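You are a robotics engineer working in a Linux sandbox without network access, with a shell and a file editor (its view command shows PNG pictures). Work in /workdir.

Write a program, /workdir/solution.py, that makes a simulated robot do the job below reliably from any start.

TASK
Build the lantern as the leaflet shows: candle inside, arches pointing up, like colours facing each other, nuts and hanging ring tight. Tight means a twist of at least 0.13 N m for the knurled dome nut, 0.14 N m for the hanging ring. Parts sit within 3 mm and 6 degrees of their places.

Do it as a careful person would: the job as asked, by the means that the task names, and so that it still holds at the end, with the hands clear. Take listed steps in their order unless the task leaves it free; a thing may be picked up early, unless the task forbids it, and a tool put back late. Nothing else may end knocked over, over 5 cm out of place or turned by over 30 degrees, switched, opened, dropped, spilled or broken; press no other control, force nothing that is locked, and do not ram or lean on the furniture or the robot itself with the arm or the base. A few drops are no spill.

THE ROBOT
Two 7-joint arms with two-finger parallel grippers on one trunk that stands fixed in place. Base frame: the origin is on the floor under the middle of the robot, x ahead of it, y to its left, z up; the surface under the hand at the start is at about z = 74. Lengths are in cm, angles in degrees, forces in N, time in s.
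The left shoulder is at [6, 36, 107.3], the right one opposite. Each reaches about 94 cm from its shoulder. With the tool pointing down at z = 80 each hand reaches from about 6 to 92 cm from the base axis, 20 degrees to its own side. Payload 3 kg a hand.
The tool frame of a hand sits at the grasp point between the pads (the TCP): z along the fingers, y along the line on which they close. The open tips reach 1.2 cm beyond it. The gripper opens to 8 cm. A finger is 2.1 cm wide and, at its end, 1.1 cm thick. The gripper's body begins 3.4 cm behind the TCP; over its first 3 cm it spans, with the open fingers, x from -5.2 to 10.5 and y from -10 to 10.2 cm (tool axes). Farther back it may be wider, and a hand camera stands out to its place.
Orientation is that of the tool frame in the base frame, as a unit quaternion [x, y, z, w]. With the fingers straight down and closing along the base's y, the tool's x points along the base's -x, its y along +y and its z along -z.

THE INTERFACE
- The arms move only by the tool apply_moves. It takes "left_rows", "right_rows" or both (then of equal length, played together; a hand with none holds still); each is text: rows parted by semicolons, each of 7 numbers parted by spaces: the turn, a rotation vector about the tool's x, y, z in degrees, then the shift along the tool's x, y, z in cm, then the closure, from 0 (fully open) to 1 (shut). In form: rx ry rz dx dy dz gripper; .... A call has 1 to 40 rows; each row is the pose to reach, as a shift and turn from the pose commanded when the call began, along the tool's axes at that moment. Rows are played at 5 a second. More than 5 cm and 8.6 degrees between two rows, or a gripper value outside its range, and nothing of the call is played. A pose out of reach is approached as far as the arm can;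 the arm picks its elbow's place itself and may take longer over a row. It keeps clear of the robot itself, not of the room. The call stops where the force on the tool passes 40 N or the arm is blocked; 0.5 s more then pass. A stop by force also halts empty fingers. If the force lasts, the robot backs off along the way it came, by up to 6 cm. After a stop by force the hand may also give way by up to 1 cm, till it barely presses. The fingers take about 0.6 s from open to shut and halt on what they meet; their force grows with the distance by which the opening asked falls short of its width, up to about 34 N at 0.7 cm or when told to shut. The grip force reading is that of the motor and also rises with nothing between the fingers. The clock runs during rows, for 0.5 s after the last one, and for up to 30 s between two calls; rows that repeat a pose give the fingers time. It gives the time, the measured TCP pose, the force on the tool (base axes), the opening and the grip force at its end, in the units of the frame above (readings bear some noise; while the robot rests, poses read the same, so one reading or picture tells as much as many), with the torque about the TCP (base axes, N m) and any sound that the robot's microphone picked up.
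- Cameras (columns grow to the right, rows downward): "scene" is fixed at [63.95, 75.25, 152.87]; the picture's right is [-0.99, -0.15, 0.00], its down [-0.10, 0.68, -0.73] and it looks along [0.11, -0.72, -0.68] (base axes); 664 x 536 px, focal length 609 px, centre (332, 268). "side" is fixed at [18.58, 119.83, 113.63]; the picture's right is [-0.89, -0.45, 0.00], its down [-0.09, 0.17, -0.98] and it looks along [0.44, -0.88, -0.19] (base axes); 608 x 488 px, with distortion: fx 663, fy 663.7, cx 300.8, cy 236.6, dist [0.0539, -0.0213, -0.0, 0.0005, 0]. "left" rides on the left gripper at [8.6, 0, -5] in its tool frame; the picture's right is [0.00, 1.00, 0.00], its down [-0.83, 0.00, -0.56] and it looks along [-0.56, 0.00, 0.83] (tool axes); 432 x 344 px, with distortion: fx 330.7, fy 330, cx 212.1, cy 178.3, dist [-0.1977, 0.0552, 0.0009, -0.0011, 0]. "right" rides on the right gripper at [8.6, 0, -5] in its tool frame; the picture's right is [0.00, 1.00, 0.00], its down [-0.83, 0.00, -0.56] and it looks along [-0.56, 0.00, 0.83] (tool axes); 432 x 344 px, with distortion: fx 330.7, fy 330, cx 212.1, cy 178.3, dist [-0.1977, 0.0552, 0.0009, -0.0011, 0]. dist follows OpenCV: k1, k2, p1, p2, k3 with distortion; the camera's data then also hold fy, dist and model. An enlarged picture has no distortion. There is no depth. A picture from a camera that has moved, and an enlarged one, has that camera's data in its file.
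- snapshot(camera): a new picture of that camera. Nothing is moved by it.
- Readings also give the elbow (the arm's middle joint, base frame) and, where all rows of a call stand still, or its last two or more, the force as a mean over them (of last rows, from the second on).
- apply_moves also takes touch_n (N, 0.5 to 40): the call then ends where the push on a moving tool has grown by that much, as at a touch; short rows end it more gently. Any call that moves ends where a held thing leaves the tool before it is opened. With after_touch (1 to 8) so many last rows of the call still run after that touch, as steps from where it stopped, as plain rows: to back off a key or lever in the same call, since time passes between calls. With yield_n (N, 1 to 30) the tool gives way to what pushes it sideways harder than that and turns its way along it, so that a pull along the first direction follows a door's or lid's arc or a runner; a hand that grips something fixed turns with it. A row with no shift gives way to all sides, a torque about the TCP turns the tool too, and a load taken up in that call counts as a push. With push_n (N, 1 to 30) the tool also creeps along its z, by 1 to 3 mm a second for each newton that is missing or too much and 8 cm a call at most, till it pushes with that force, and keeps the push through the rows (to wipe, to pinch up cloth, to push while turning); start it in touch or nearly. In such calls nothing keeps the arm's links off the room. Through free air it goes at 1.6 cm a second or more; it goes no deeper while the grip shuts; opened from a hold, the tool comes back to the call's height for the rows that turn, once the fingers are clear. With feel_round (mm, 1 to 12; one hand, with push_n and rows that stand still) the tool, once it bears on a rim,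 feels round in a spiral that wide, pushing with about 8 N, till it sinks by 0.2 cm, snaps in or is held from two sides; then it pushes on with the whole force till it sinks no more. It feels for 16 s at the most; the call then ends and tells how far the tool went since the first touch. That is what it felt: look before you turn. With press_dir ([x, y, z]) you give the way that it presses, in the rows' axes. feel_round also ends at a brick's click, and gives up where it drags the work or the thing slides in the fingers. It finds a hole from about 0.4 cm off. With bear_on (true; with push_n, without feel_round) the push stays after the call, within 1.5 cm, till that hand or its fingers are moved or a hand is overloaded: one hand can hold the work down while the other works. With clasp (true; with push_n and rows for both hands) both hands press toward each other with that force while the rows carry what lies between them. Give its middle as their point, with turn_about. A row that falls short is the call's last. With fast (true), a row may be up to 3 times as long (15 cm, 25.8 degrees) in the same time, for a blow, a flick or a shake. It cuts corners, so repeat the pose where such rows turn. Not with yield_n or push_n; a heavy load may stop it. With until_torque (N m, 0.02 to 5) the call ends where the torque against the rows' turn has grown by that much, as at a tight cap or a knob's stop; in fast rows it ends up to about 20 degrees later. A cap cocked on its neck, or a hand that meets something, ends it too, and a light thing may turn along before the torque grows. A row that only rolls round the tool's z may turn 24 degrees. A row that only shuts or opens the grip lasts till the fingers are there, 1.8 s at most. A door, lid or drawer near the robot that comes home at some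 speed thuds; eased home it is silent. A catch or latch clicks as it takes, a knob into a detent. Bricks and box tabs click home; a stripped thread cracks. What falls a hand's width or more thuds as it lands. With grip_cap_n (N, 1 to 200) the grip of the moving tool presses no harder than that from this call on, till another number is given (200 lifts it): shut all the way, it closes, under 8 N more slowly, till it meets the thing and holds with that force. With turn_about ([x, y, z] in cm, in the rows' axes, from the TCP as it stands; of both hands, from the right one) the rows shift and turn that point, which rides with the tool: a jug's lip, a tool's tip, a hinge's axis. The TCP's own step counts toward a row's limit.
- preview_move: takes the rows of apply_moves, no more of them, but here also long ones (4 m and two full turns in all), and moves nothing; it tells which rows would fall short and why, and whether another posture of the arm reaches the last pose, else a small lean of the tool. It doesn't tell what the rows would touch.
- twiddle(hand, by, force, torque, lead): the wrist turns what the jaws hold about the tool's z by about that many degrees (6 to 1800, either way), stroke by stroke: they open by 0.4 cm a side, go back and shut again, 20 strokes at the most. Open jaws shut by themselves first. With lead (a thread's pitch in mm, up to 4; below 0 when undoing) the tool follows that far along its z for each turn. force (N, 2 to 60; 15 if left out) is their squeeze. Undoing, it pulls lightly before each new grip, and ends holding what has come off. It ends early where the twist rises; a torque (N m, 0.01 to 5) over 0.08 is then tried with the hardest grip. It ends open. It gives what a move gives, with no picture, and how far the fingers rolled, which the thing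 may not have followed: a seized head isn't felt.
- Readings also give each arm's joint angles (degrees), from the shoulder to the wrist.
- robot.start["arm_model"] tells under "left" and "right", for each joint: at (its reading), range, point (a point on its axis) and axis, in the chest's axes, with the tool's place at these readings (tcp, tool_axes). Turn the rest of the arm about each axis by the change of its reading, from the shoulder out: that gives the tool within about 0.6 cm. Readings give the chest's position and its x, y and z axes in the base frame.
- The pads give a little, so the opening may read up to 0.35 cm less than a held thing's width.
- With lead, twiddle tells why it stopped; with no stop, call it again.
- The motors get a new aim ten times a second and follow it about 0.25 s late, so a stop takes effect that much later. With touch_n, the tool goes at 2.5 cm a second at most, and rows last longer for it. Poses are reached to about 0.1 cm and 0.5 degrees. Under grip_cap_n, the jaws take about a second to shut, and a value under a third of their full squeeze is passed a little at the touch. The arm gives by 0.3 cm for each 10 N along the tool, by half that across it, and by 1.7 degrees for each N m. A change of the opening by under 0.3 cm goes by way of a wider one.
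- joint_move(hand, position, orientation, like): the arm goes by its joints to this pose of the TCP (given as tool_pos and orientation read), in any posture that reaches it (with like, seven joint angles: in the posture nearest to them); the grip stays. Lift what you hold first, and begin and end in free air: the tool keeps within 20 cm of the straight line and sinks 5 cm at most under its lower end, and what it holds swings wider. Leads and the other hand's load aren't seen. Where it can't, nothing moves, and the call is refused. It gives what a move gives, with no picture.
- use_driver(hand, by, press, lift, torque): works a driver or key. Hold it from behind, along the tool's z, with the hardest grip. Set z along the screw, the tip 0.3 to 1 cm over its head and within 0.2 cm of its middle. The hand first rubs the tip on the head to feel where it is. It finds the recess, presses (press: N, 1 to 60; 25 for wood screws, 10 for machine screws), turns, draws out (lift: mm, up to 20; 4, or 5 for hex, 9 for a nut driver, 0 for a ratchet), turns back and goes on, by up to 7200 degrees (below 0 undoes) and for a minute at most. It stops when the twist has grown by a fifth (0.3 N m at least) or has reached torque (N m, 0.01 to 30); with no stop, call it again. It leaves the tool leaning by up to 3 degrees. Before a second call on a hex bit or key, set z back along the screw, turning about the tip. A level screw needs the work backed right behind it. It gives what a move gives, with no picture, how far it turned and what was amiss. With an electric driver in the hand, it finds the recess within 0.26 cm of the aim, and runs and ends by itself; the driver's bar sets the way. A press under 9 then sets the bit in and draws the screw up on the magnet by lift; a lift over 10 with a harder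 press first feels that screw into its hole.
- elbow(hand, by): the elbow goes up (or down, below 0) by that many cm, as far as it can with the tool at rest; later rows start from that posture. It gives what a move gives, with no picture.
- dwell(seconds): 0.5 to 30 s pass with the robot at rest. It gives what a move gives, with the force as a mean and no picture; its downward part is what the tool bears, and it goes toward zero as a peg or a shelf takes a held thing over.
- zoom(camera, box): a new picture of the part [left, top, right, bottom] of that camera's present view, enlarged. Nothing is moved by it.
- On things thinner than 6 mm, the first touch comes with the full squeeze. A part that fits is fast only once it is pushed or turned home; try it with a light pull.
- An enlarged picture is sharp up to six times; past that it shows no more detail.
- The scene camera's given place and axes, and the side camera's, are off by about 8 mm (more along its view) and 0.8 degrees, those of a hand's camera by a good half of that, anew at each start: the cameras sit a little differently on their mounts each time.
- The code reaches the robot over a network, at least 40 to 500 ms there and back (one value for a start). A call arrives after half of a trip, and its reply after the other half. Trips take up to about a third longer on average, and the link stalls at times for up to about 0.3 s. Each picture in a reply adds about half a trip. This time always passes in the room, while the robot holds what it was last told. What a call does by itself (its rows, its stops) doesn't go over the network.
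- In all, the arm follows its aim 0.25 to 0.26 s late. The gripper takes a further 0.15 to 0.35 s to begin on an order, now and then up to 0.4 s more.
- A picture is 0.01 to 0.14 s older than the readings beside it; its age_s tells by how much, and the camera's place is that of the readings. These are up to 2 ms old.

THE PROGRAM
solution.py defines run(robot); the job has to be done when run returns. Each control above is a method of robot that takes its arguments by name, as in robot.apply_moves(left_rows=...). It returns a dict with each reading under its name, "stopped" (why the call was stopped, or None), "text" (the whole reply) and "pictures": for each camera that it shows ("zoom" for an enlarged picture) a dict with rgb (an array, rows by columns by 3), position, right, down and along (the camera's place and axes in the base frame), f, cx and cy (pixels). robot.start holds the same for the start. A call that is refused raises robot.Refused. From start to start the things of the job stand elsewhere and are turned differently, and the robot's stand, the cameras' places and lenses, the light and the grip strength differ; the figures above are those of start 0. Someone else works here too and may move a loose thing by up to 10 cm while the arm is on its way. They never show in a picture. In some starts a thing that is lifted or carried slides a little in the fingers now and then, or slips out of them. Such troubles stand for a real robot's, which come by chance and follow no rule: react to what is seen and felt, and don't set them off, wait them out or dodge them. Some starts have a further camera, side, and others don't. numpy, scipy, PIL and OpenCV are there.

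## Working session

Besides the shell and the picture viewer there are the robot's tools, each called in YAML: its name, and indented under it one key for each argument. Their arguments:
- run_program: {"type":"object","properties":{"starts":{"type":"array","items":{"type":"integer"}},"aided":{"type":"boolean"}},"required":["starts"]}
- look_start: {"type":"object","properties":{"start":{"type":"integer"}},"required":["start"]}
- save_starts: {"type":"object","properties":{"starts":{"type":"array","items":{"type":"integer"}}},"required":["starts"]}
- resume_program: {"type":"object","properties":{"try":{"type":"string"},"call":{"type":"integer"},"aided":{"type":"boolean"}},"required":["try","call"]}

Start 0 reads:
time_s: 0.0
left_tool_pos: [59.72, 18.2, 103.51]
left_orientation: [0.0, 1.0, 0.0, 0.0]
left_ft_force: [0.4, -0.4, 0.4]
left_wrist_torque: [-0.01, 0.01, 0.02]
left_width: 7.99
left_finger_force: 0.1
left_joint angles: [11.8, 5.1, 6.6, 117.7, -0.7, 57.3, 18.8]
left_elbow: [16.7, 32.92, 137.96]
right_tool_pos: [61.49, -27.97, 103.91]
right_orientation: [0.0, 1.0, 0.0, 0.0]
right_ft_force: [0.1, -0.3, -0.8]
right_wrist_torque: [-0.04, -0.03, -0.01]
right_width: 8.02
right_finger_force: 0.1
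right_joint angles: [4.8, 4.0, 3.5, 118.4, -0.3, 57.6, 8.4]
right_elbow: [16.2, -34.69, 138.13]
chest position: [0.0, 0.0, 107.3]
chest axes: [[1.0, 0.0, 0.0], [0.0, 1.0, 0.0], [0.0, 0.0, 1.0]]
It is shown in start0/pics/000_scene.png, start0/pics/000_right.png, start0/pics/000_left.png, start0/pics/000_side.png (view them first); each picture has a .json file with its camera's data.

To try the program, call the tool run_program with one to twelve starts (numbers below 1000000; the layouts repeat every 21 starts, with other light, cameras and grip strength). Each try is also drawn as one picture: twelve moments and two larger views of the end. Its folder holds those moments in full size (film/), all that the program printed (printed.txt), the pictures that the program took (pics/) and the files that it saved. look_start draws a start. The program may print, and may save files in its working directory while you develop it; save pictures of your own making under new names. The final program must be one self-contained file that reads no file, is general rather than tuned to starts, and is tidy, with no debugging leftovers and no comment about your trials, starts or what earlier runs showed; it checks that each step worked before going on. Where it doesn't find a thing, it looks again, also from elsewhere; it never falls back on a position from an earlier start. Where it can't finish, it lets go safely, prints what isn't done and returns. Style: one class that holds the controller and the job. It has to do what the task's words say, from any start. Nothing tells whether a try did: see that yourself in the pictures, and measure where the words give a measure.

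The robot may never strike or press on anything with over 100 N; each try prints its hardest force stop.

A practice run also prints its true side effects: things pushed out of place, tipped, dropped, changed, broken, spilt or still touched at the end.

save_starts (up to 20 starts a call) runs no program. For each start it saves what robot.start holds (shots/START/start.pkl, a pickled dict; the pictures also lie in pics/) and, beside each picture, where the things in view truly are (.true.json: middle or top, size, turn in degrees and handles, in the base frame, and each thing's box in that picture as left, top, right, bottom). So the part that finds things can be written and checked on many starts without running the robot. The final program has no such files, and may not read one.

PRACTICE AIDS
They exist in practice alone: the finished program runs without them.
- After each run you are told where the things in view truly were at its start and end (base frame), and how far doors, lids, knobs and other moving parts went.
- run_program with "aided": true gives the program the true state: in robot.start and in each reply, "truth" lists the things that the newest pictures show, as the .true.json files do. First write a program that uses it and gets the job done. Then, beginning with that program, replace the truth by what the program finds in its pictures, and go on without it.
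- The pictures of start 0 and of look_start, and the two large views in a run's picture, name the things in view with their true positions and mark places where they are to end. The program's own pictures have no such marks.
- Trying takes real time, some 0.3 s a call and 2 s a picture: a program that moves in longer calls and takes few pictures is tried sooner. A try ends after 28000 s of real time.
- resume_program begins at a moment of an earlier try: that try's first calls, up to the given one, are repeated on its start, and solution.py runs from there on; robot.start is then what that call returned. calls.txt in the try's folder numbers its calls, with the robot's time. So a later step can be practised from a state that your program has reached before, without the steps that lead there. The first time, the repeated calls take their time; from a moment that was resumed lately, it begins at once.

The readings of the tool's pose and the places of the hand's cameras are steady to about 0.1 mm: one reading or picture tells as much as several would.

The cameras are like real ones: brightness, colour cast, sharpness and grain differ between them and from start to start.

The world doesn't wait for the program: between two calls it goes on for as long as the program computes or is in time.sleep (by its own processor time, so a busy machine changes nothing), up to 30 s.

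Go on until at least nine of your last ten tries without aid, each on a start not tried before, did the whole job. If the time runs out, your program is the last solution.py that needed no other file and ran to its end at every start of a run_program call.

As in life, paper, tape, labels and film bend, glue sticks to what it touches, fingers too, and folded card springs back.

```bash
cd /workdir; ls -laR . | head -60; nproc; free -g; python3 -c "import cv2, numpy, scipy; print(cv2.__version__, numpy.__version__, scipy.__version__)"; python3 --version
```

```text
.:
total 16
drwxr-xr-x  4 agent agent 4096 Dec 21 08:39 .
drwxr-xr-x 22 root  root  4096 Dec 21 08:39 ..
drwxr-xr-x  2 agent agent 4096 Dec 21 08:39 pics
drwxr-xr-x  3 agent agent 4096 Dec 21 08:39 start0

./pics:
total 8
drwxr-xr-x 2 agent agent 4096 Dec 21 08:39 .
drwxr-xr-x 4 agent agent 4096 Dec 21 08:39 ..

./start0:
total 12
drwxr-xr-x 3 agent agent 4096 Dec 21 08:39 .
drwxr-xr-x 4 agent agent 4096 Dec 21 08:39 ..
drwxr-xr-x 2 agent agent 4096 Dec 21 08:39 pics

./start0/pics:
total 1256
drwxr-xr-x 2 agent agent   4096 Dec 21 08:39 .
drwxr-xr-x 3 agent agent   4096 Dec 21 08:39 ..
-rw-r--r-- 1 agent agent    269 Jan  1  1970 000_left.json
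-rw-r--r-- 1 agent agent 199295 Jan  1  1970 000_left.png
-rw-r--r-- 1 agent agent    272 Jan  1  1970 000_right.json
-rw-r--r-- 1 agent agent 184642 Jan  1  1970 000_right.png
-rw-r--r-- 1 agent agent    196 Jan  1  1970 000_scene.json
-rw-r--r-- 1 agent agent 477030 Jan  1  1970 000_scene.png
-rw-r--r-- 1 agent agent    271 Jan  1  1970 000_side.json
-rw-r--r-- 1 agent agent 391373 Jan  1  1970 000_side.png
2
               total        used        free      shared  buff/cache   available
Mem:               3           0           3           0           0           3
Swap:              0           0           0
4.12.0 2.3.5 1.16.1
Python 3.13.15
```

View /workdir/start0/pics/000_scene.png

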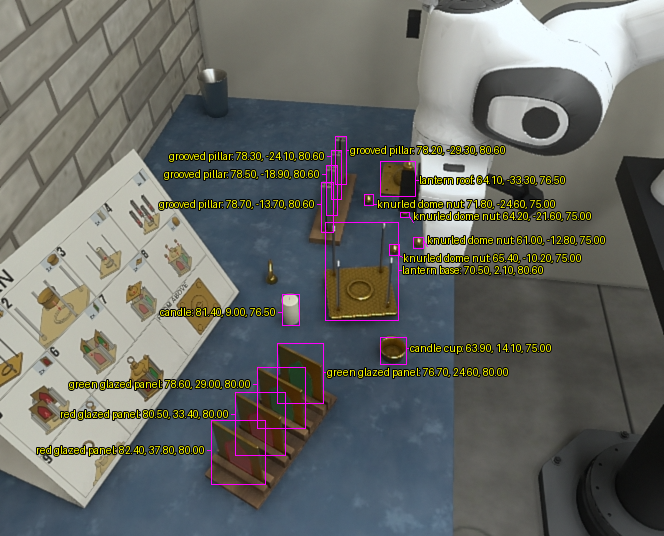

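View /workdir/start0/pics/000_right.png

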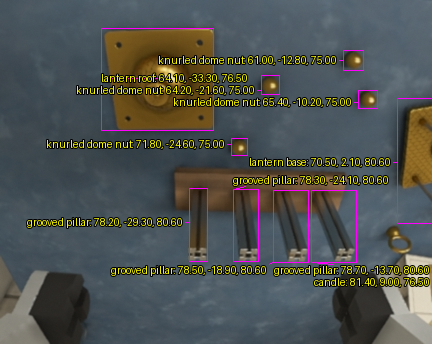

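View /workdir/start0/pics/000_left.png

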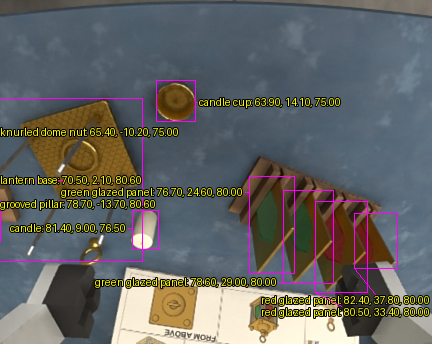

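View /workdir/start0/pics/000_side.png

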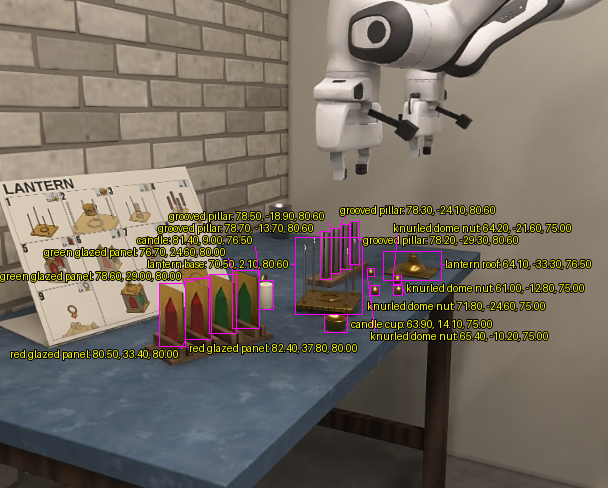

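save_starts:
  starts: [0,1,2,3,4,5,6,7,8,9,10,11,12,13,14,15,16,17,18,19]

```text
shots/0: start.pkl, pics/000_scene.true.json, pics/000_right.true.json, pics/000_left.true.json, pics/000_side.true.json
shots/1: start.pkl, pics/000_scene.true.json, pics/000_right.true.json, pics/000_left.true.json, pics/000_side.true.json
shots/2: start.pkl, pics/000_scene.true.json, pics/000_right.true.json, pics/000_left.true.json, pics/000_side.true.json
shots/3: start.pkl, pics/000_scene.true.json, pics/000_right.true.json, pics/000_left.true.json, pics/000_side.true.json
shots/4: start.pkl, pics/000_scene.true.json, pics/000_right.true.json, pics/000_left.true.json, pics/000_side.true.json
shots/5: start.pkl, pics/000_scene.true.json, pics/000_right.true.json, pics/000_left.true.json, pics/000_side.true.json
shots/6: start.pkl, pics/000_scene.true.json, pics/000_right.true.json, pics/000_left.true.json, pics/000_side.true.json
shots/7: start.pkl, pics/000_scene.true.json, pics/000_right.true.json, pics/000_left.true.json, pics/000_side.true.json
shots/8: start.pkl, pics/000_scene.true.json, pics/000_right.true.json, pics/000_left.true.json, pics/000_side.true.json
shots/9: start.pkl, pics/000_scene.true.json, pics/000_right.true.json, pics/000_left.true.json, pics/000_side.true.json
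shots/10: start.pkl, pics/000_scene.true.json, pics/000_right.true.json, pics/000_left.true.json, pics/000_side.true.json
shots/11: start.pkl, pics/000_scene.true.json, pics/000_right.true.json, pics/000_left.true.json, pics/000_side.true.json
shots/12: start.pkl, pics/000_scene.true.json, pics/000_right.true.json, pics/000_left.true.json, pics/000_side.true.json
shots/13: start.pkl, pics/000_scene.true.json, pics/000_right.true.json, pics/000_left.true.json, pics/000_side.true.json
shots/14: start.pkl, pics/000_scene.true.json, pics/000_right.true.json, pics/000_left.true.json, pics/000_side.true.json
shots/15: start.pkl, pics/000_scene.true.json, pics/000_right.true.json, pics/000_left.true.json, pics/000_side.true.json
shots/16: start.pkl, pics/000_scene.true.json, pics/000_right.true.json, pics/000_left.true.json, pics/000_side.true.json
shots/17: start.pkl, pics/000_scene.true.json, pics/000_right.true.json, pics/000_left.true.json, pics/000_side.true.json
shots/18: start.pkl, pics/000_scene.true.json, pics/000_right.true.json, pics/000_left.true.json, pics/000_side.true.json
shots/19: start.pkl, pics/000_scene.true.json, pics/000_right.true.json, pics/000_left.true.json, pics/000_side.true.json
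```

```bash
cd /workdir; cat start0/pics/*.json; ls -R shots | head -40; pip list 2>/dev/null
```

```text
{"position": [51.07, 18.21, 108.56], "right": [-0.001, 1.0, 0.0006], "down": [0.8273, 0.0005, 0.5618], "along": [0.5618, 0.001, -0.8273], "f": 330.7, "cx": 212.1, "cy": 178.3, "fy": 330.0, "dist": [-0.1977, 0.0552, 0.0009, -0.0011, 0], "model": "radial", "age_s": 0.04}{"position": [52.86, -27.97, 108.82], "right": [-0.0007, 1.0, 0.0006], "down": [0.8275, 0.0003, 0.5615], "along": [0.5615, 0.0008, -0.8275], "f": 330.7, "cx": 212.1, "cy": 178.3, "fy": 330.0, "dist": [-0.1977, 0.0552, 0.0009, -0.0011, 0], "model": "radial", "age_s": 0.04}{"position": [63.95, 75.25, 152.87], "right": [-0.989, -0.1481, 0.0], "down": [-0.1011, 0.6751, -0.7308], "along": [0.1082, -0.7227, -0.6826], "f": 608.9, "cx": 332.0, "cy": 268.0, "age_s": 0.079}{"position": [18.58, 119.83, 113.63], "right": [-0.894, -0.4482, 0.0], "down": [-0.0869, 0.1734, -0.981], "along": [0.4397, -0.877, -0.1939], "f": 663.0, "cx": 300.8, "cy": 236.6, "fy": 663.7, "dist": [0.0539, -0.0213, -0.0, 0.0005, 0], "model": "radial", "age_s": 0.064}shots:
0
1
10
11
12
13
14
15
16
17
18
19
2
3
4
5
6
7
8
9

shots/0:
pics
start.pkl

shots/0/pics:
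000_left.json
000_left.png
000_left.true.json
000_right.json
000_right.png
000_right.true.json
000_scene.json
000_scene.png
000_scene.true.json
000_side.json
000_side.png
000_side.true.json
```

```bash
cd /workdir; cat shots/0/pics/000_scene.true.json; echo; cat shots/0/pics/000_left.true.json; python3 -c "
import pickle
d=pickle.load(open('shots/0/start.pkl','rb'))
for k,v in d.items():
    if k=='pictures':
        for c,p in v.items(): print(c,{a:(b.shape if a=='rgb' else b) for a,b in p.items()})
    else: print(k,v)
"
```

```text
{"time_s": 0.0, "things": [{"name": "lantern base", "centre": [70.5, 2.1, 80.6], "size": [11.6, 11.6, 13.3], "yaw": -77.0, "tilt": 0, "foot_top_z": [74.0, 87.3], "box": [325, 222, 398, 320]}, {"name": "grooved pillar", "centre": [78.7, -13.7, 80.6], "size": [1.8, 1.8, 10.5], "yaw": -92.0, "tilt": 0, "foot_top_z": [75.4, 85.9], "box": [321, 182, 333, 232]}, {"name": "grooved pillar", "centre": [78.5, -18.9, 80.6], "size": [1.8, 1.8, 10.5], "yaw": -92.0, "tilt": 0, "foot_top_z": [75.4, 85.9], "box": [326, 165, 337, 215]}, {"name": "grooved pillar", "centre": [78.3, -24.1, 80.6], "size": [1.8, 1.8, 10.5], "yaw": -92.0, "tilt": 0, "foot_top_z": [75.4, 85.9], "box": [331, 150, 341, 199]}, {"name": "grooved pillar", "centre": [78.2, -29.3, 80.6], "size": [1.8, 1.8, 10.5], "yaw": -92.0, "tilt": 0, "foot_top_z": [75.4, 85.9], "box": [335, 136, 346, 184]}, {"name": "red glazed panel", "centre": [82.4, 37.8, 80.0], "size": [7.3, 0.3, 10.4], "yaw": -24.0, "tilt": 0, "foot_top_z": [74.8, 85.2], "box": [211, 420, 265, 484]}, {"name": "green glazed panel", "centre": [78.6, 29.0, 80.0], "size": [7.3, 0.3, 10.4], "yaw": -24.0, "tilt": 0, "foot_top_z": [74.8, 85.2], "box": [257, 367, 305, 428]}, {"name": "red glazed panel", "centre": [80.5, 33.4, 80.0], "size":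 [7.3, 0.3, 10.4], "yaw": -24.0, "tilt": 0, "foot_top_z": [74.8, 85.2], "box": [235, 392, 285, 455]}, {"name": "green glazed panel", "centre": [76.7, 24.6, 80.0], "size": [7.3, 0.3, 10.4], "yaw": -24.0, "tilt": 0, "foot_top_z": [74.8, 85.2], "box": [277, 343, 323, 403]}, {"name": "candle cup", "centre": [63.9, 14.1, 75.0], "size": [4.2, 4.2, 2.1], "yaw": -67.0, "tilt": 0, "foot_top_z": [74.0, 76.1], "box": [380, 337, 406, 364]}, {"name": "candle", "centre": [81.4, 9.0, 76.5], "size": [2.7, 2.7, 5.0], "yaw": -107.0, "tilt": 0, "foot_top_z": [74.0, 79.0], "box": [282, 294, 299, 325]}, {"name": "lantern roof", "centre": [64.1, -33.3, 76.5], "size": [11.2, 11.2, 5.0], "yaw": -90.0, "tilt": 0, "foot_top_z": [74.0, 79.0], "box": [380, 161, 415, 196]}, {"name": "knurled dome nut", "centre": [61.0, -12.8, 75.0], "size": [1.8, 1.8, 2.0], "yaw": -84.0, "tilt": 0, "foot_top_z": [74.0, 76.0], "box": [413, 237, 423, 248]}, {"name": "knurled dome nut", "centre": [71.8, -24.6, 75.0], "size": [1.8, 1.8, 2.0], "yaw": -87.0, "tilt": 0, "foot_top_z": [74.0, 76.0], "box": [364, 194, 373, 205]}, {"name": "knurled dome nut", "centre": [65.4, -10.2, 75.0], "size": [1.8, 1.8, 2.0], "yaw": -55.0, "tilt": 0, "foot_top_z": [74.0, 76.0], "box": [389, 244, 399, 255]}, {"name": "knurled dome nut", "centre": [64.2, -21.6, 75.0], "size": [1.8, 1.8, 2.0], "yaw": -118.0, "tilt": 0, "foot_top_z": [74.0, 76.0], "box": [400, 212, 409, 217]}]}
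{"time_s": 0.0, "things": [{"name": "lantern base", "centre": [70.5, 2.1, 80.6], "size": [11.6, 11.6, 13.3], "yaw": -77.0, "tilt": 0, "foot_top_z": [74.0, 87.3], "box": [-18, 98, 142, 261]}, {"name": "grooved pillar", "centre": [78.7, -13.7, 80.6], "size": [1.8, 1.8, 10.5], "yaw": -92.0, "tilt": 0, "foot_top_z": [75.4, 85.9], "box": [-25, 200, 0, 241]}, {"name": "grooved pillar", "centre": [78.5, -18.9, 80.6], "size": [1.8, 1.8, 10.5], "yaw": -92.0, "tilt": 0, "foot_top_z": [75.4, 85.9]}, {"name": "grooved pillar", "centre": [78.3, -24.1, 80.6], "size": [1.8, 1.8, 10.5], "yaw": -92.0, "tilt": 0, "foot_top_z": [75.4, 85.9]}, {"name": "grooved pillar", "centre": [78.2, -29.3, 80.6], "size": [1.8, 1.8, 10.5], "yaw": -92.0, "tilt": 0, "foot_top_z": [75.4, 85.9]}, {"name": "red glazed panel", "centre": [82.4, 37.8, 80.0], "size": [7.3, 0.3, 10.4], "yaw": -24.0, "tilt": 0, "foot_top_z": [74.8, 85.2], "box": [354, 213, 397, 268]}, {"name": "green glazed panel", "centre": [78.6, 29.0, 80.0], "size": [7.3, 0.3, 10.4], "yaw": -24.0, "tilt": 0, "foot_top_z": [74.8, 85.2], "box": [283, 190, 333, 283]}, {"name": "red glazed panel", "centre": [80.5, 33.4, 80.0], "size": [7.3, 0.3, 10.4], "yaw": -24.0, "tilt": 0, "foot_top_z": [74.8, 85.2], "box": [315, 201, 367, 292]}, {"name": "green glazed panel", "centre": [76.7, 24.6, 80.0], "size": [7.3, 0.3, 10.4], "yaw": -24.0, "tilt": 0, "foot_top_z": [74.8, 85.2], "box": [249, 176, 294, 273]}, {"name": "candle cup", "centre": [63.9, 14.1, 75.0], "size": [4.2, 4.2, 2.1], "yaw": -67.0, "tilt": 0, "foot_top_z": [74.0, 76.1], "box": [156, 80, 195, 121]}, {"name": "candle", "centre": [81.4, 9.0, 76.5], "size": [2.7, 2.7, 5.0], "yaw": -107.0, "tilt": 0, "foot_top_z": [74.0, 79.0], "box": [132, 210, 158, 249]}, {"name": "lantern roof", "centre": [64.1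, -33.3, 76.5], "size": [11.2, 11.2, 5.0], "yaw": -90.0, "tilt": 0, "foot_top_z": [74.0, 79.0]}, {"name": "knurled dome nut", "centre": [61.0, -12.8, 75.0], "size": [1.8, 1.8, 2.0], "yaw": -84.0, "tilt": 0, "foot_top_z": [74.0, 76.0]}, {"name": "knurled dome nut", "centre": [71.8, -24.6, 75.0], "size": [1.8, 1.8, 2.0], "yaw": -87.0, "tilt": 0, "foot_top_z": [74.0, 76.0]}, {"name": "knurled dome nut", "centre": [65.4, -10.2, 75.0], "size": [1.8, 1.8, 2.0], "yaw": -55.0, "tilt": 0, "foot_top_z": [74.0, 76.0], "box": [-24, 109, -9, 127]}, {"name": "knurled dome nut", "centre": [64.2, -21.6, 75.0], "size": [1.8, 1.8, 2.0], "yaw": -118.0, "tilt": 0, "foot_top_z": [74.0, 76.0]}]}stopped None
text time_s: 0.0
left_tool_pos: [59.72, 18.2, 103.51]
left_orientation: [0.0, 1.0, 0.0, 0.0]
left_ft_force: [0.4, -0.4, 0.4]
left_wrist_torque: [-0.01, 0.01, 0.02]
left_width: 7.99
left_finger_force: 0.1
left_joint angles: [11.8, 5.1, 6.6, 117.7, -0.7, 57.3, 18.8]
left_elbow: [16.7, 32.92, 137.96]
right_tool_pos: [61.49, -27.97, 103.91]
right_orientation: [0.0, 1.0, 0.0, 0.0]
right_ft_force: [0.1, -0.3, -0.8]
right_wrist_torque: [-0.04, -0.03, -0.01]
right_width: 8.02
right_finger_force: 0.1
right_joint angles: [4.8, 4.0, 3.5, 118.4, -0.3, 57.6, 8.4]
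right_elbow: [16.2, -34.69, 138.13]
chest position: [0.0, 0.0, 107.3]
chest axes: [[1.0, 0.0, 0.0], [0.0, 1.0, 0.0], [0.0, 0.0, 1.0]]
time_s 0.0
left_tool_pos [59.72, 18.2, 103.51]
left_orientation [0.0, 1.0, 0.0, 0.0]
left_ft_force [0.4, -0.4, 0.4]
left_wrist_torque [-0.01, 0.01, 0.02]
left_width 7.99
left_finger_force 0.1
left_joint angles [11.8, 5.1, 6.6, 117.7, -0.7, 57.3, 18.8]
left_elbow [16.7, 32.92, 137.96]
right_tool_pos [61.49, -27.97, 103.91]
right_orientation [0.0, 1.0, 0.0, 0.0]
right_ft_force [0.1, -0.3, -0.8]
right_wrist_torque [-0.04, -0.03, -0.01]
right_width 8.02
right_finger_force 0.1
right_joint angles [4.8, 4.0, 3.5, 118.4, -0.3, 57.6, 8.4]
right_elbow [16.2, -34.69, 138.13]
chest position [0.0, 0.0, 107.3]
chest axes [[1.0, 0.0, 0.0], [0.0, 1.0, 0.0], [0.0, 0.0, 1.0]]
scene {'position': array([ 63.95,  75.25, 152.87]), 'right': array([-0.989 , -0.1481,  0.    ]), 'down': array([-0.1011,  0.6751, -0.7308]), 'along': array([ 0.1082, -0.7227, -0.6826]), 'f': 608.9, 'cx': 332.0, 'cy': 268.0, 'age_s': 0.079, 'rgb': (536, 664, 3)}
right {'position': array([ 52.86, -27.97, 108.82]), 'right': array([-7.e-04,  1.e+00,  6.e-04]), 'down': array([8.275e-01, 3.000e-04, 5.615e-01]), 'along': array([ 5.615e-01,  8.000e-04, -8.275e-01]), 'f': 330.7, 'cx': 212.1, 'cy': 178.3, 'fy': 330.0, 'dist': array([-0.1977,  0.0552,  0.0009, -0.0011,  0.    ]), 'model': 'radial', 'age_s': 0.04, 'rgb': (344, 432, 3)}
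left {'position': array([ 51.07,  18.21, 108.56]), 'right': array([-1.e-03,  1.e+00,  6.e-04]), 'down': array([8.273e-01, 5.000e-04, 5.618e-01]), 'along': array([ 0.5618,  0.001 , -0.8273]), 'f': 330.7, 'cx': 212.1, 'cy': 178.3, 'fy': 330.0, 'dist': array([-0.1977,  0.0552,  0.0009, -0.0011,  0.    ]), 'model': 'radial', 'age_s': 0.04, 'rgb': (344, 432, 3)}
side {'position': array([ 18.58, 119.83, 113.63]), 'right': array([-0.894 , -0.4482,  0.    ]), 'down': array([-0.0869,  0.1734, -0.981 ]), 'along': array([ 0.4397, -0.877 , -0.1939]), 'f': 663.0, 'cx': 300.8, 'cy': 236.6, 'fy': 663.7, 'dist': array([ 0.0539, -0.0213, -0.    ,  0.0005,  0.    ]), 'model': 'radial', 'age_s': 0.064, 'rgb': (488, 608, 3)}
arm_model {'left': {'at': [11.83, 5.12, 6.64, 117.65, -0.7, 57.26, 18.83], 'range': [[-164.0, 164.0], [-99.0, 99.0], [-164.0, 164.0], [6.0, 174.0], [-164.0, 164.0], [-33.0, 179.0], [-209.0, 119.0]], 'point': [[6.0, 36.0, 0.0], [6.0, 36.0, 0.0], [8.76, 35.42, 31.47], [16.55, 32.81, 30.74], [51.38, 21.05, 16.91], [51.38, 21.05, 16.91], [59.71, 18.2, 6.21]], 'axis': [[0.0, 0.0, -1.0], [0.2051, 0.9787, 0.0], [-0.0874, 0.0183, -0.996], [0.3164, 0.9486, -0.0103], [-0.7961, 0.2715, 0.5408], [0.3227, 0.9465, 0.0], [-0.0001, 0.0, 1.0]], 'slides': [False, False, False, False, False, False, False], 'tcp': [59.71, 18.2, -3.79], 'tool_axes': [[-1.0, -0.0001, -0.0001], [-0.0001, 1.0, 0.0], [0.0001, 0.0, -1.0]]}, 'right': {'at': [4.83, 4.02, 3.47, 118.43, -0.29, 57.56, 8.45], 'range': [[-164.0, 164.0], [-99.0, 99.0], [-164.0, 164.0], [6.0, 174.0], [-164.0, 164.0], [-33.0, 179.0], [-209.0, 119.0]], 'point': [[6.0, -36.0, 0.0], [6.0, -36.0, 0.0], [8.21, -35.81, 31.52], [16.35, -34.62, 30.95], [52.79, -29.25, 17.31], [52.79, -29.25, 17.31], [61.49, -27.96, 6.61]], 'axis': [[0.0, 0.0, 1.0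], [-0.0842, 0.9964, 0.0], [0.0698, 0.0059, 0.9975], [-0.1443, 0.9895, 0.0042], [0.8348, 0.124, -0.5365], [-0.147, 0.9891, 0.0], [0.0, 0.0, -1.0]], 'slides': [False, False, False, False, False, False, False], 'tcp': [61.49, -27.96, -3.39], 'tool_axes': [[-1.0, -0.0001, 0.0], [-0.0001, 1.0, 0.0], [0.0, 0.0, -1.0]]}}
```

View /workdir/shots/0/pics/000_scene.png

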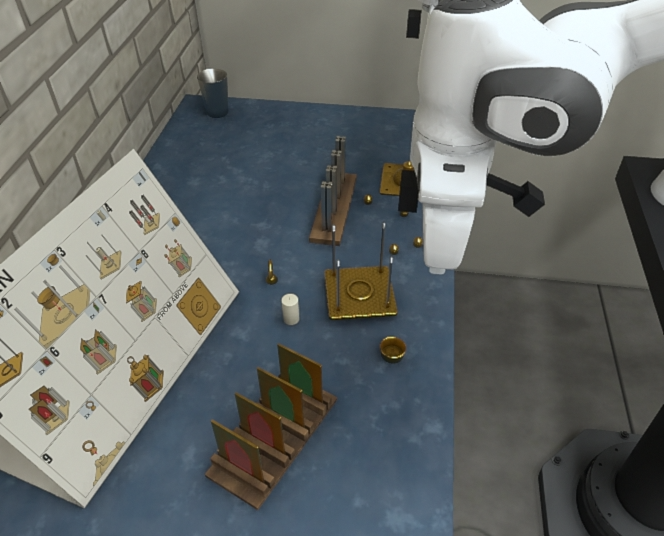

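```bash
cd /workdir; mkdir -p v; cat > mont.py <<'EOF'
import sys, cv2, numpy as np
def mont(files, cols, out, scale=1.0, labels=None):
    ims=[cv2.imread(f) if isinstance(f,str) else f for f in files]
    ims=[cv2.resize(i,None,fx=scale,fy=scale,interpolation=cv2.INTER_AREA if scale<1 else cv2.INTER_CUBIC) for i in ims]
    h=max(i.shape[0] for i in ims); w=max(i.shape[1] for i in ims)
    rows=(len(ims)+cols-1)//cols
    M=np.zeros((rows*h,cols*w,3),np.uint8)
    for k,i in enumerate(ims):
        r,c=divmod(k,cols)
        M[r*h:r*h+i.shape[0],c*w:c*w+i.shape[1]]=i
        if labels: cv2.putText(M,str(labels[k]),(c*w+4,r*h+16),0,0.55,(0,255,255),1,cv2.LINE_AA)
    cv2.imwrite(out,M)
if __name__=='__main__':
    out=sys.argv[1]; cols=int(sys.argv[2]); sc=float(sys.argv[3]); fs=sys.argv[4:]
    mont(fs,cols,out,sc,[f.split('/')[-1][:-4] for f in fs])
EOF
python3 -c "
from mont import *
mont([f'shots/{i}/pics/000_scene.png' for i in range(1,10)],3,'v/a.png',0.9,list(range(1,10)))
mont([f'shots/{i}/pics/000_scene.png' for i in range(10,19)],3,'v/b.png',0.9,list(range(10,19)))
"
python3 - <<'EOF'
import json,glob,pickle
for s in range(20):
    T={}
    for f in glob.glob(f'shots/{s}/pics/*.true.json'):
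        for t in json.load(open(f))['things']:
            T[(t['name'],tuple(t['centre']))]=t
    d=pickle.load(open(f'shots/{s}/start.pkl','rb'))
    print('== start',s, d['left_tool_pos'], d['right_tool_pos'], d['chest position'], list(d['pictures']), d['pictures']['left']['f'], d['pictures']['left']['rgb'].shape)
    for k,t in sorted(T.items()):
        print('   ',t['name'],t['centre'],t['size'],t['yaw'],t['tilt'],t['foot_top_z'])
    if s==3: break
EOF
```

```text
== start 0 [59.72, 18.2, 103.51] [61.49, -27.97, 103.91] [0.0, 0.0, 107.3] ['scene', 'right', 'left', 'side'] 330.7 (344, 432, 3)
    candle [81.4, 9.0, 76.5] [2.7, 2.7, 5.0] -107.0 0 [74.0, 79.0]
    candle cup [63.9, 14.1, 75.0] [4.2, 4.2, 2.1] -67.0 0 [74.0, 76.1]
    green glazed panel [76.7, 24.6, 80.0] [7.3, 0.3, 10.4] -24.0 0 [74.8, 85.2]
    green glazed panel [78.6, 29.0, 80.0] [7.3, 0.3, 10.4] -24.0 0 [74.8, 85.2]
    grooved pillar [78.2, -29.3, 80.6] [1.8, 1.8, 10.5] -92.0 0 [75.4, 85.9]
    grooved pillar [78.3, -24.1, 80.6] [1.8, 1.8, 10.5] -92.0 0 [75.4, 85.9]
    grooved pillar [78.5, -18.9, 80.6] [1.8, 1.8, 10.5] -92.0 0 [75.4, 85.9]
    grooved pillar [78.7, -13.7, 80.6] [1.8, 1.8, 10.5] -92.0 0 [75.4, 85.9]
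    knurled dome nut [61.0, -12.8, 75.0] [1.8, 1.8, 2.0] -84.0 0 [74.0, 76.0]
    knurled dome nut [64.2, -21.6, 75.0] [1.8, 1.8, 2.0] -118.0 0 [74.0, 76.0]
    knurled dome nut [65.4, -10.2, 75.0] [1.8, 1.8, 2.0] -55.0 0 [74.0, 76.0]
    knurled dome nut [71.8, -24.6, 75.0] [1.8, 1.8, 2.0] -87.0 0 [74.0, 76.0]
    lantern base [70.5, 2.1, 80.6] [11.6, 11.6, 13.3] -77.0 0 [74.0, 87.3]
    lantern roof [64.1, -33.3, 76.5] [11.2, 11.2, 5.0] -90.0 0 [74.0, 79.0]
    red glazed panel [80.5, 33.4, 80.0] [7.3, 0.3, 10.4] -24.0 0 [74.8, 85.2]
    red glazed panel [82.4, 37.8, 80.0] [7.3, 0.3, 10.4] -24.0 0 [74.8, 85.2]
== start 1 [47.75, 25.48, 101.47] [60.57, -31.04, 107.66] [-0.01, 0.01, 107.29] ['scene', 'right', 'left', 'side'] 330.7 (344, 432, 3)
    candle [62.6, 2.7, 76.5] [2.7, 2.7, 5.0] -98.0 0 [74.0, 79.0]
    candle cup [63.6, 16.0, 75.0] [4.2, 4.2, 2.1] -118.0 0 [74.0, 76.1]
    green glazed panel [73.9, 25.8, 80.0] [7.3, 0.3, 10.4] -20.0 0 [74.8, 85.2]
    green glazed panel [75.5, 30.3, 80.0] [7.3, 0.3, 10.4] -20.0 0 [74.8, 85.2]
    grooved pillar [80.9, -13.5, 80.6] [1.8, 1.8, 10.5] -59.0 0 [75.4, 85.9]
    grooved pillar [83.6, -17.9, 80.6] [1.8, 1.8, 10.5] -59.0 0 [75.4, 85.9]
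    grooved pillar [86.3, -22.3, 80.6] [1.8, 1.8, 10.5] -59.0 0 [75.4, 85.9]
    grooved pillar [89.0, -26.8, 80.6] [1.8, 1.8, 10.5] -59.0 0 [75.4, 85.9]
    knurled dome nut [57.2, -8.1, 75.0] [1.8, 1.8, 2.0] -75.0 0 [74.0, 76.0]
    knurled dome nut [59.1, -14.3, 75.0] [1.8, 1.8, 2.0] -98.0 0 [74.0, 76.0]
    knurled dome nut [64.3, -9.5, 75.0] [1.8, 1.8, 2.0] -75.0 0 [74.0, 76.0]
    knurled dome nut [65.2, -5.4, 75.0] [1.8, 1.8, 2.0] -68.0 0 [74.0, 76.0]
    lantern base [77.4, 2.1, 80.6] [11.6, 11.6, 13.3] -65.0 0 [74.0, 87.3]
    lantern roof [66.7, -29.1, 76.5] [11.2, 11.2, 5.0] -89.0 0 [74.0, 79.0]
    red glazed panel [77.1, 34.8, 80.0] [7.3, 0.3, 10.4] -20.0 0 [74.8, 85.2]
    red glazed panel [78.8, 39.3, 80.0] [7.3, 0.3, 10.4] -20.0 0 [74.8, 85.2]
== start 2 [53.33, 20.02, 108.76] [54.76, -20.54, 106.78] [0.02, 0.02, 107.31] ['scene', 'right', 'left', 'side'] 330.7 (344, 432, 3)
    candle [74.7, 16.9, 76.5] [2.7, 2.7, 5.0] -64.0 0 [74.0, 79.0]
    candle cup [67.7, 14.0, 75.0] [4.2, 4.2, 2.1] -85.0 0 [74.0, 76.1]
    green glazed panel [73.2, 29.4, 80.0] [7.3, 0.3, 10.4] 33.0 0 [74.8, 85.2]
    green glazed panel [75.8, 25.3, 80.0] [7.3, 0.3, 10.4] 33.0 0 [74.8, 85.2]
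    grooved pillar [83.7, -20.3, 80.6] [1.8, 1.8, 10.5] -65.0 0 [75.4, 85.9]
    grooved pillar [85.9, -25.0, 80.6] [1.8, 1.8, 10.5] -65.0 0 [75.4, 85.9]
    grooved pillar [88.2, -29.7, 80.6] [1.8, 1.8, 10.5] -65.0 0 [75.4, 85.9]
    grooved pillar [90.4, -34.4, 80.6] [1.8, 1.8, 10.5] -65.0 0 [75.4, 85.9]
    knurled dome nut [59.1, -11.4, 75.0] [1.8, 1.8, 2.0] -119.0 0 [74.0, 76.0]
    knurled dome nut [60.9, -18.6, 75.0] [1.8, 1.8, 2.0] -106.0 0 [74.0, 76.0]
    knurled dome nut [60.9, -4.7, 75.0] [1.8, 1.8, 2.0] -107.0 0 [74.0, 76.0]
    knurled dome nut [63.6, -14.3, 75.0] [1.8, 1.8, 2.0] -59.0 0 [74.0, 76.0]
    lantern base [70.5, -0.7, 80.6] [11.6, 11.6, 13.3] -102.0 0 [74.0, 87.3]
    lantern roof [66.5, -29.3, 76.5] [11.2, 11.2, 5.0] -76.0 0 [74.0, 79.0]
    red glazed panel [68.1, 37.5, 80.0] [7.3, 0.3, 10.4] 33.0 0 [74.8, 85.2]
    red glazed panel [70.6, 33.4, 80.0] [7.3, 0.3, 10.4] 33.0 0 [74.8, 85.2]
== start 3 [47.76, 70.43, 101.09] [47.48, -27.22, 98.68] [-0.01, -0.01, 107.29] ['scene', 'right', 'left', 'side'] 330.7 (344, 432, 3)
    candle [82.6, 10.7, 76.5] [2.7, 2.7, 5.0] -107.0 0 [74.0, 79.0]
    candle cup [60.5, 2.0, 75.0] [4.2, 4.2, 2.1] -116.0 0 [74.0, 76.1]
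    green glazed panel [82.8, 25.0, 80.0] [7.3, 0.3, 10.4] 6.0 0 [74.8, 85.2]
    green glazed panel [83.4, 20.2, 80.0] [7.3, 0.3, 10.4] 6.0 0 [74.8, 85.2]
    grooved pillar [80.0, -33.0, 80.6] [1.8, 1.8, 10.5] -125.0 0 [75.4, 85.9]
    grooved pillar [83.0, -28.7, 80.6] [1.8, 1.8, 10.5] -125.0 0 [75.4, 85.9]
    grooved pillar [86.0, -24.5, 80.6] [1.8, 1.8, 10.5] -125.0 0 [75.4, 85.9]
    grooved pillar [89.0, -20.2, 80.6] [1.8, 1.8, 10.5] -125.0 0 [75.4, 85.9]
    knurled dome nut [57.1, -16.2, 75.0] [1.8, 1.8, 2.0] -101.0 0 [74.0, 76.0]
    knurled dome nut [68.8, -20.8, 75.0] [1.8, 1.8, 2.0] -61.0 0 [74.0, 76.0]
    knurled dome nut [75.0, -12.0, 75.0] [1.8, 1.8, 2.0] -102.0 0 [74.0, 76.0]
    knurled dome nut [80.7, -8.4, 75.0] [1.8, 1.8, 2.0] -115.0 0 [74.0, 76.0]
    lantern base [73.3, 1.6, 80.6] [11.6, 11.6, 13.3] -88.0 0 [74.0, 87.3]
    lantern roof [62.8, -32.8, 76.5] [11.2, 11.2, 5.0] -105.0 0 [74.0, 79.0]
    red glazed panel [81.8, 34.5, 80.0] [7.3, 0.3, 10.4] 6.0 0 [74.8, 85.2]
    red glazed panel [82.3, 29.7, 80.0] [7.3, 0.3, 10.4] 6.0 0 [74.8, 85.2]
```

View /workdir/v/a.png

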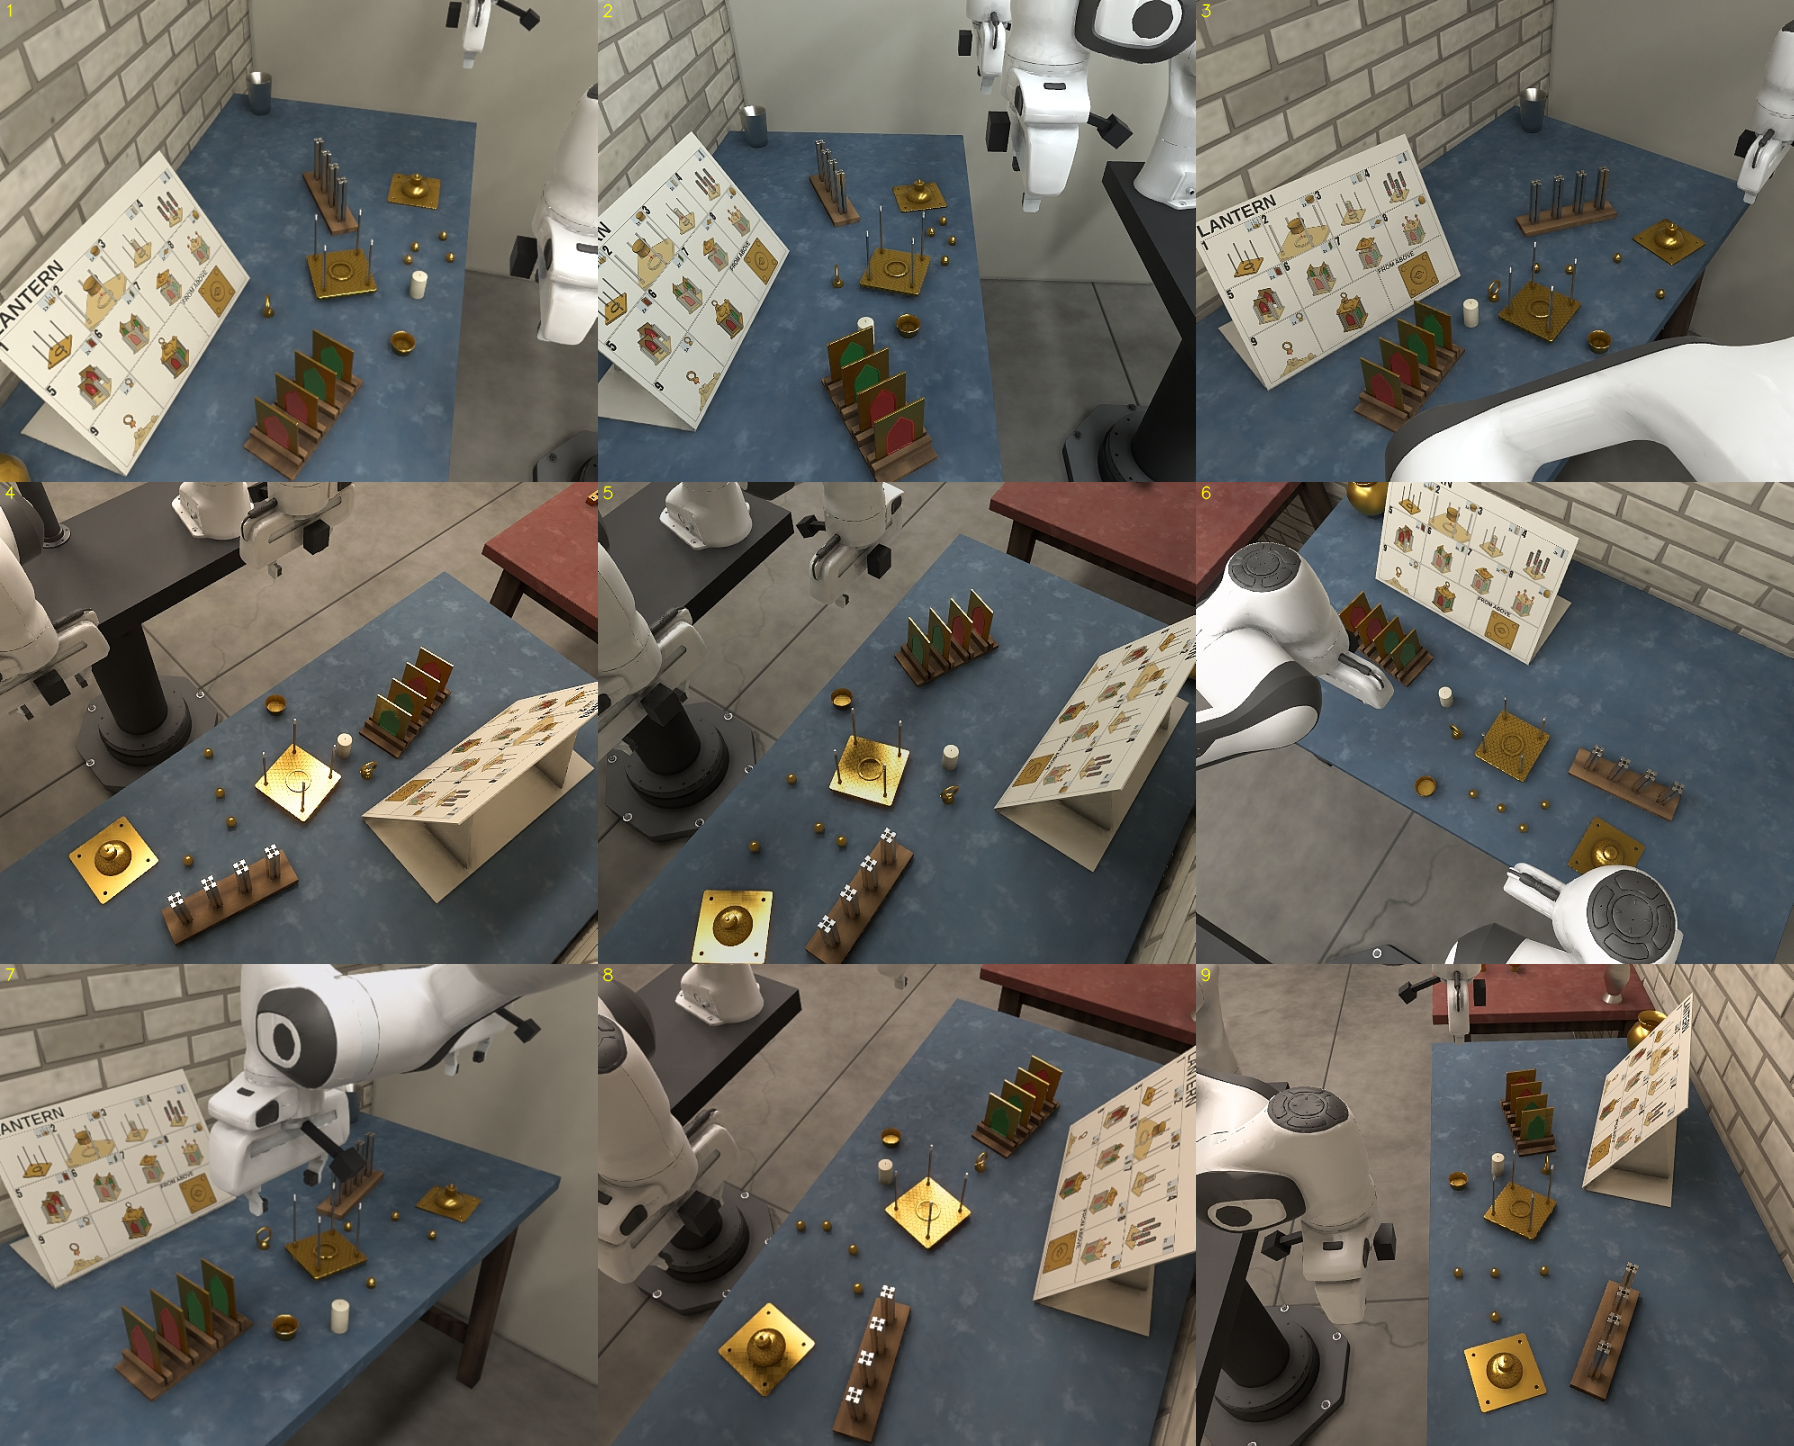

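View /workdir/v/b.png

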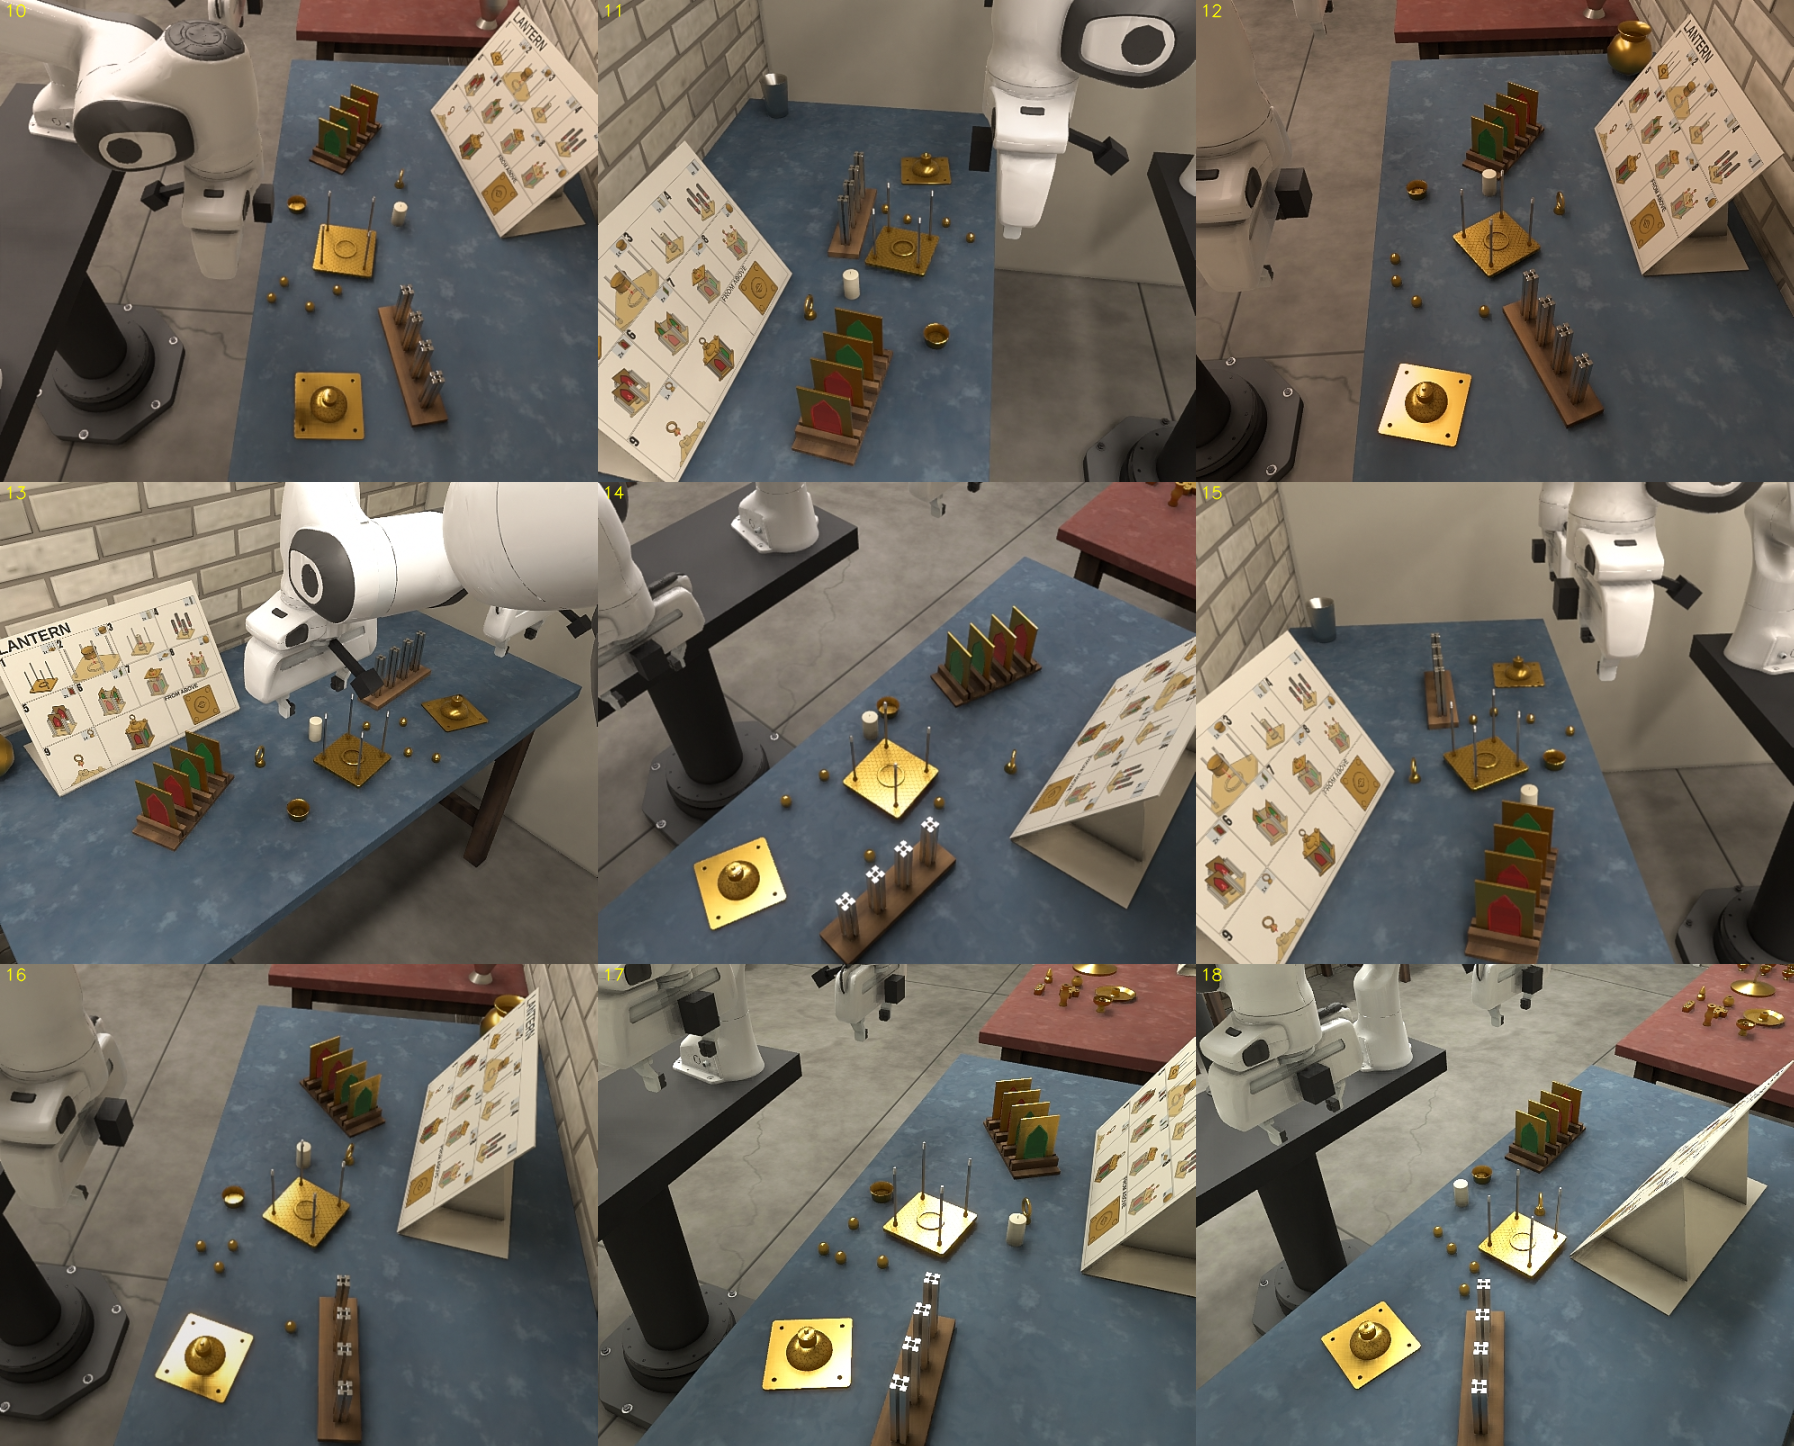

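save_starts:
  starts: [20,21,22]

```text
shots/20: start.pkl, pics/000_scene.true.json, pics/000_right.true.json, pics/000_left.true.json, pics/000_side.true.json
shots/21: start.pkl, pics/000_scene.true.json, pics/000_right.true.json, pics/000_left.true.json, pics/000_side.true.json
shots/22: start.pkl, pics/000_scene.true.json, pics/000_right.true.json, pics/000_left.true.json, pics/000_side.true.json
```

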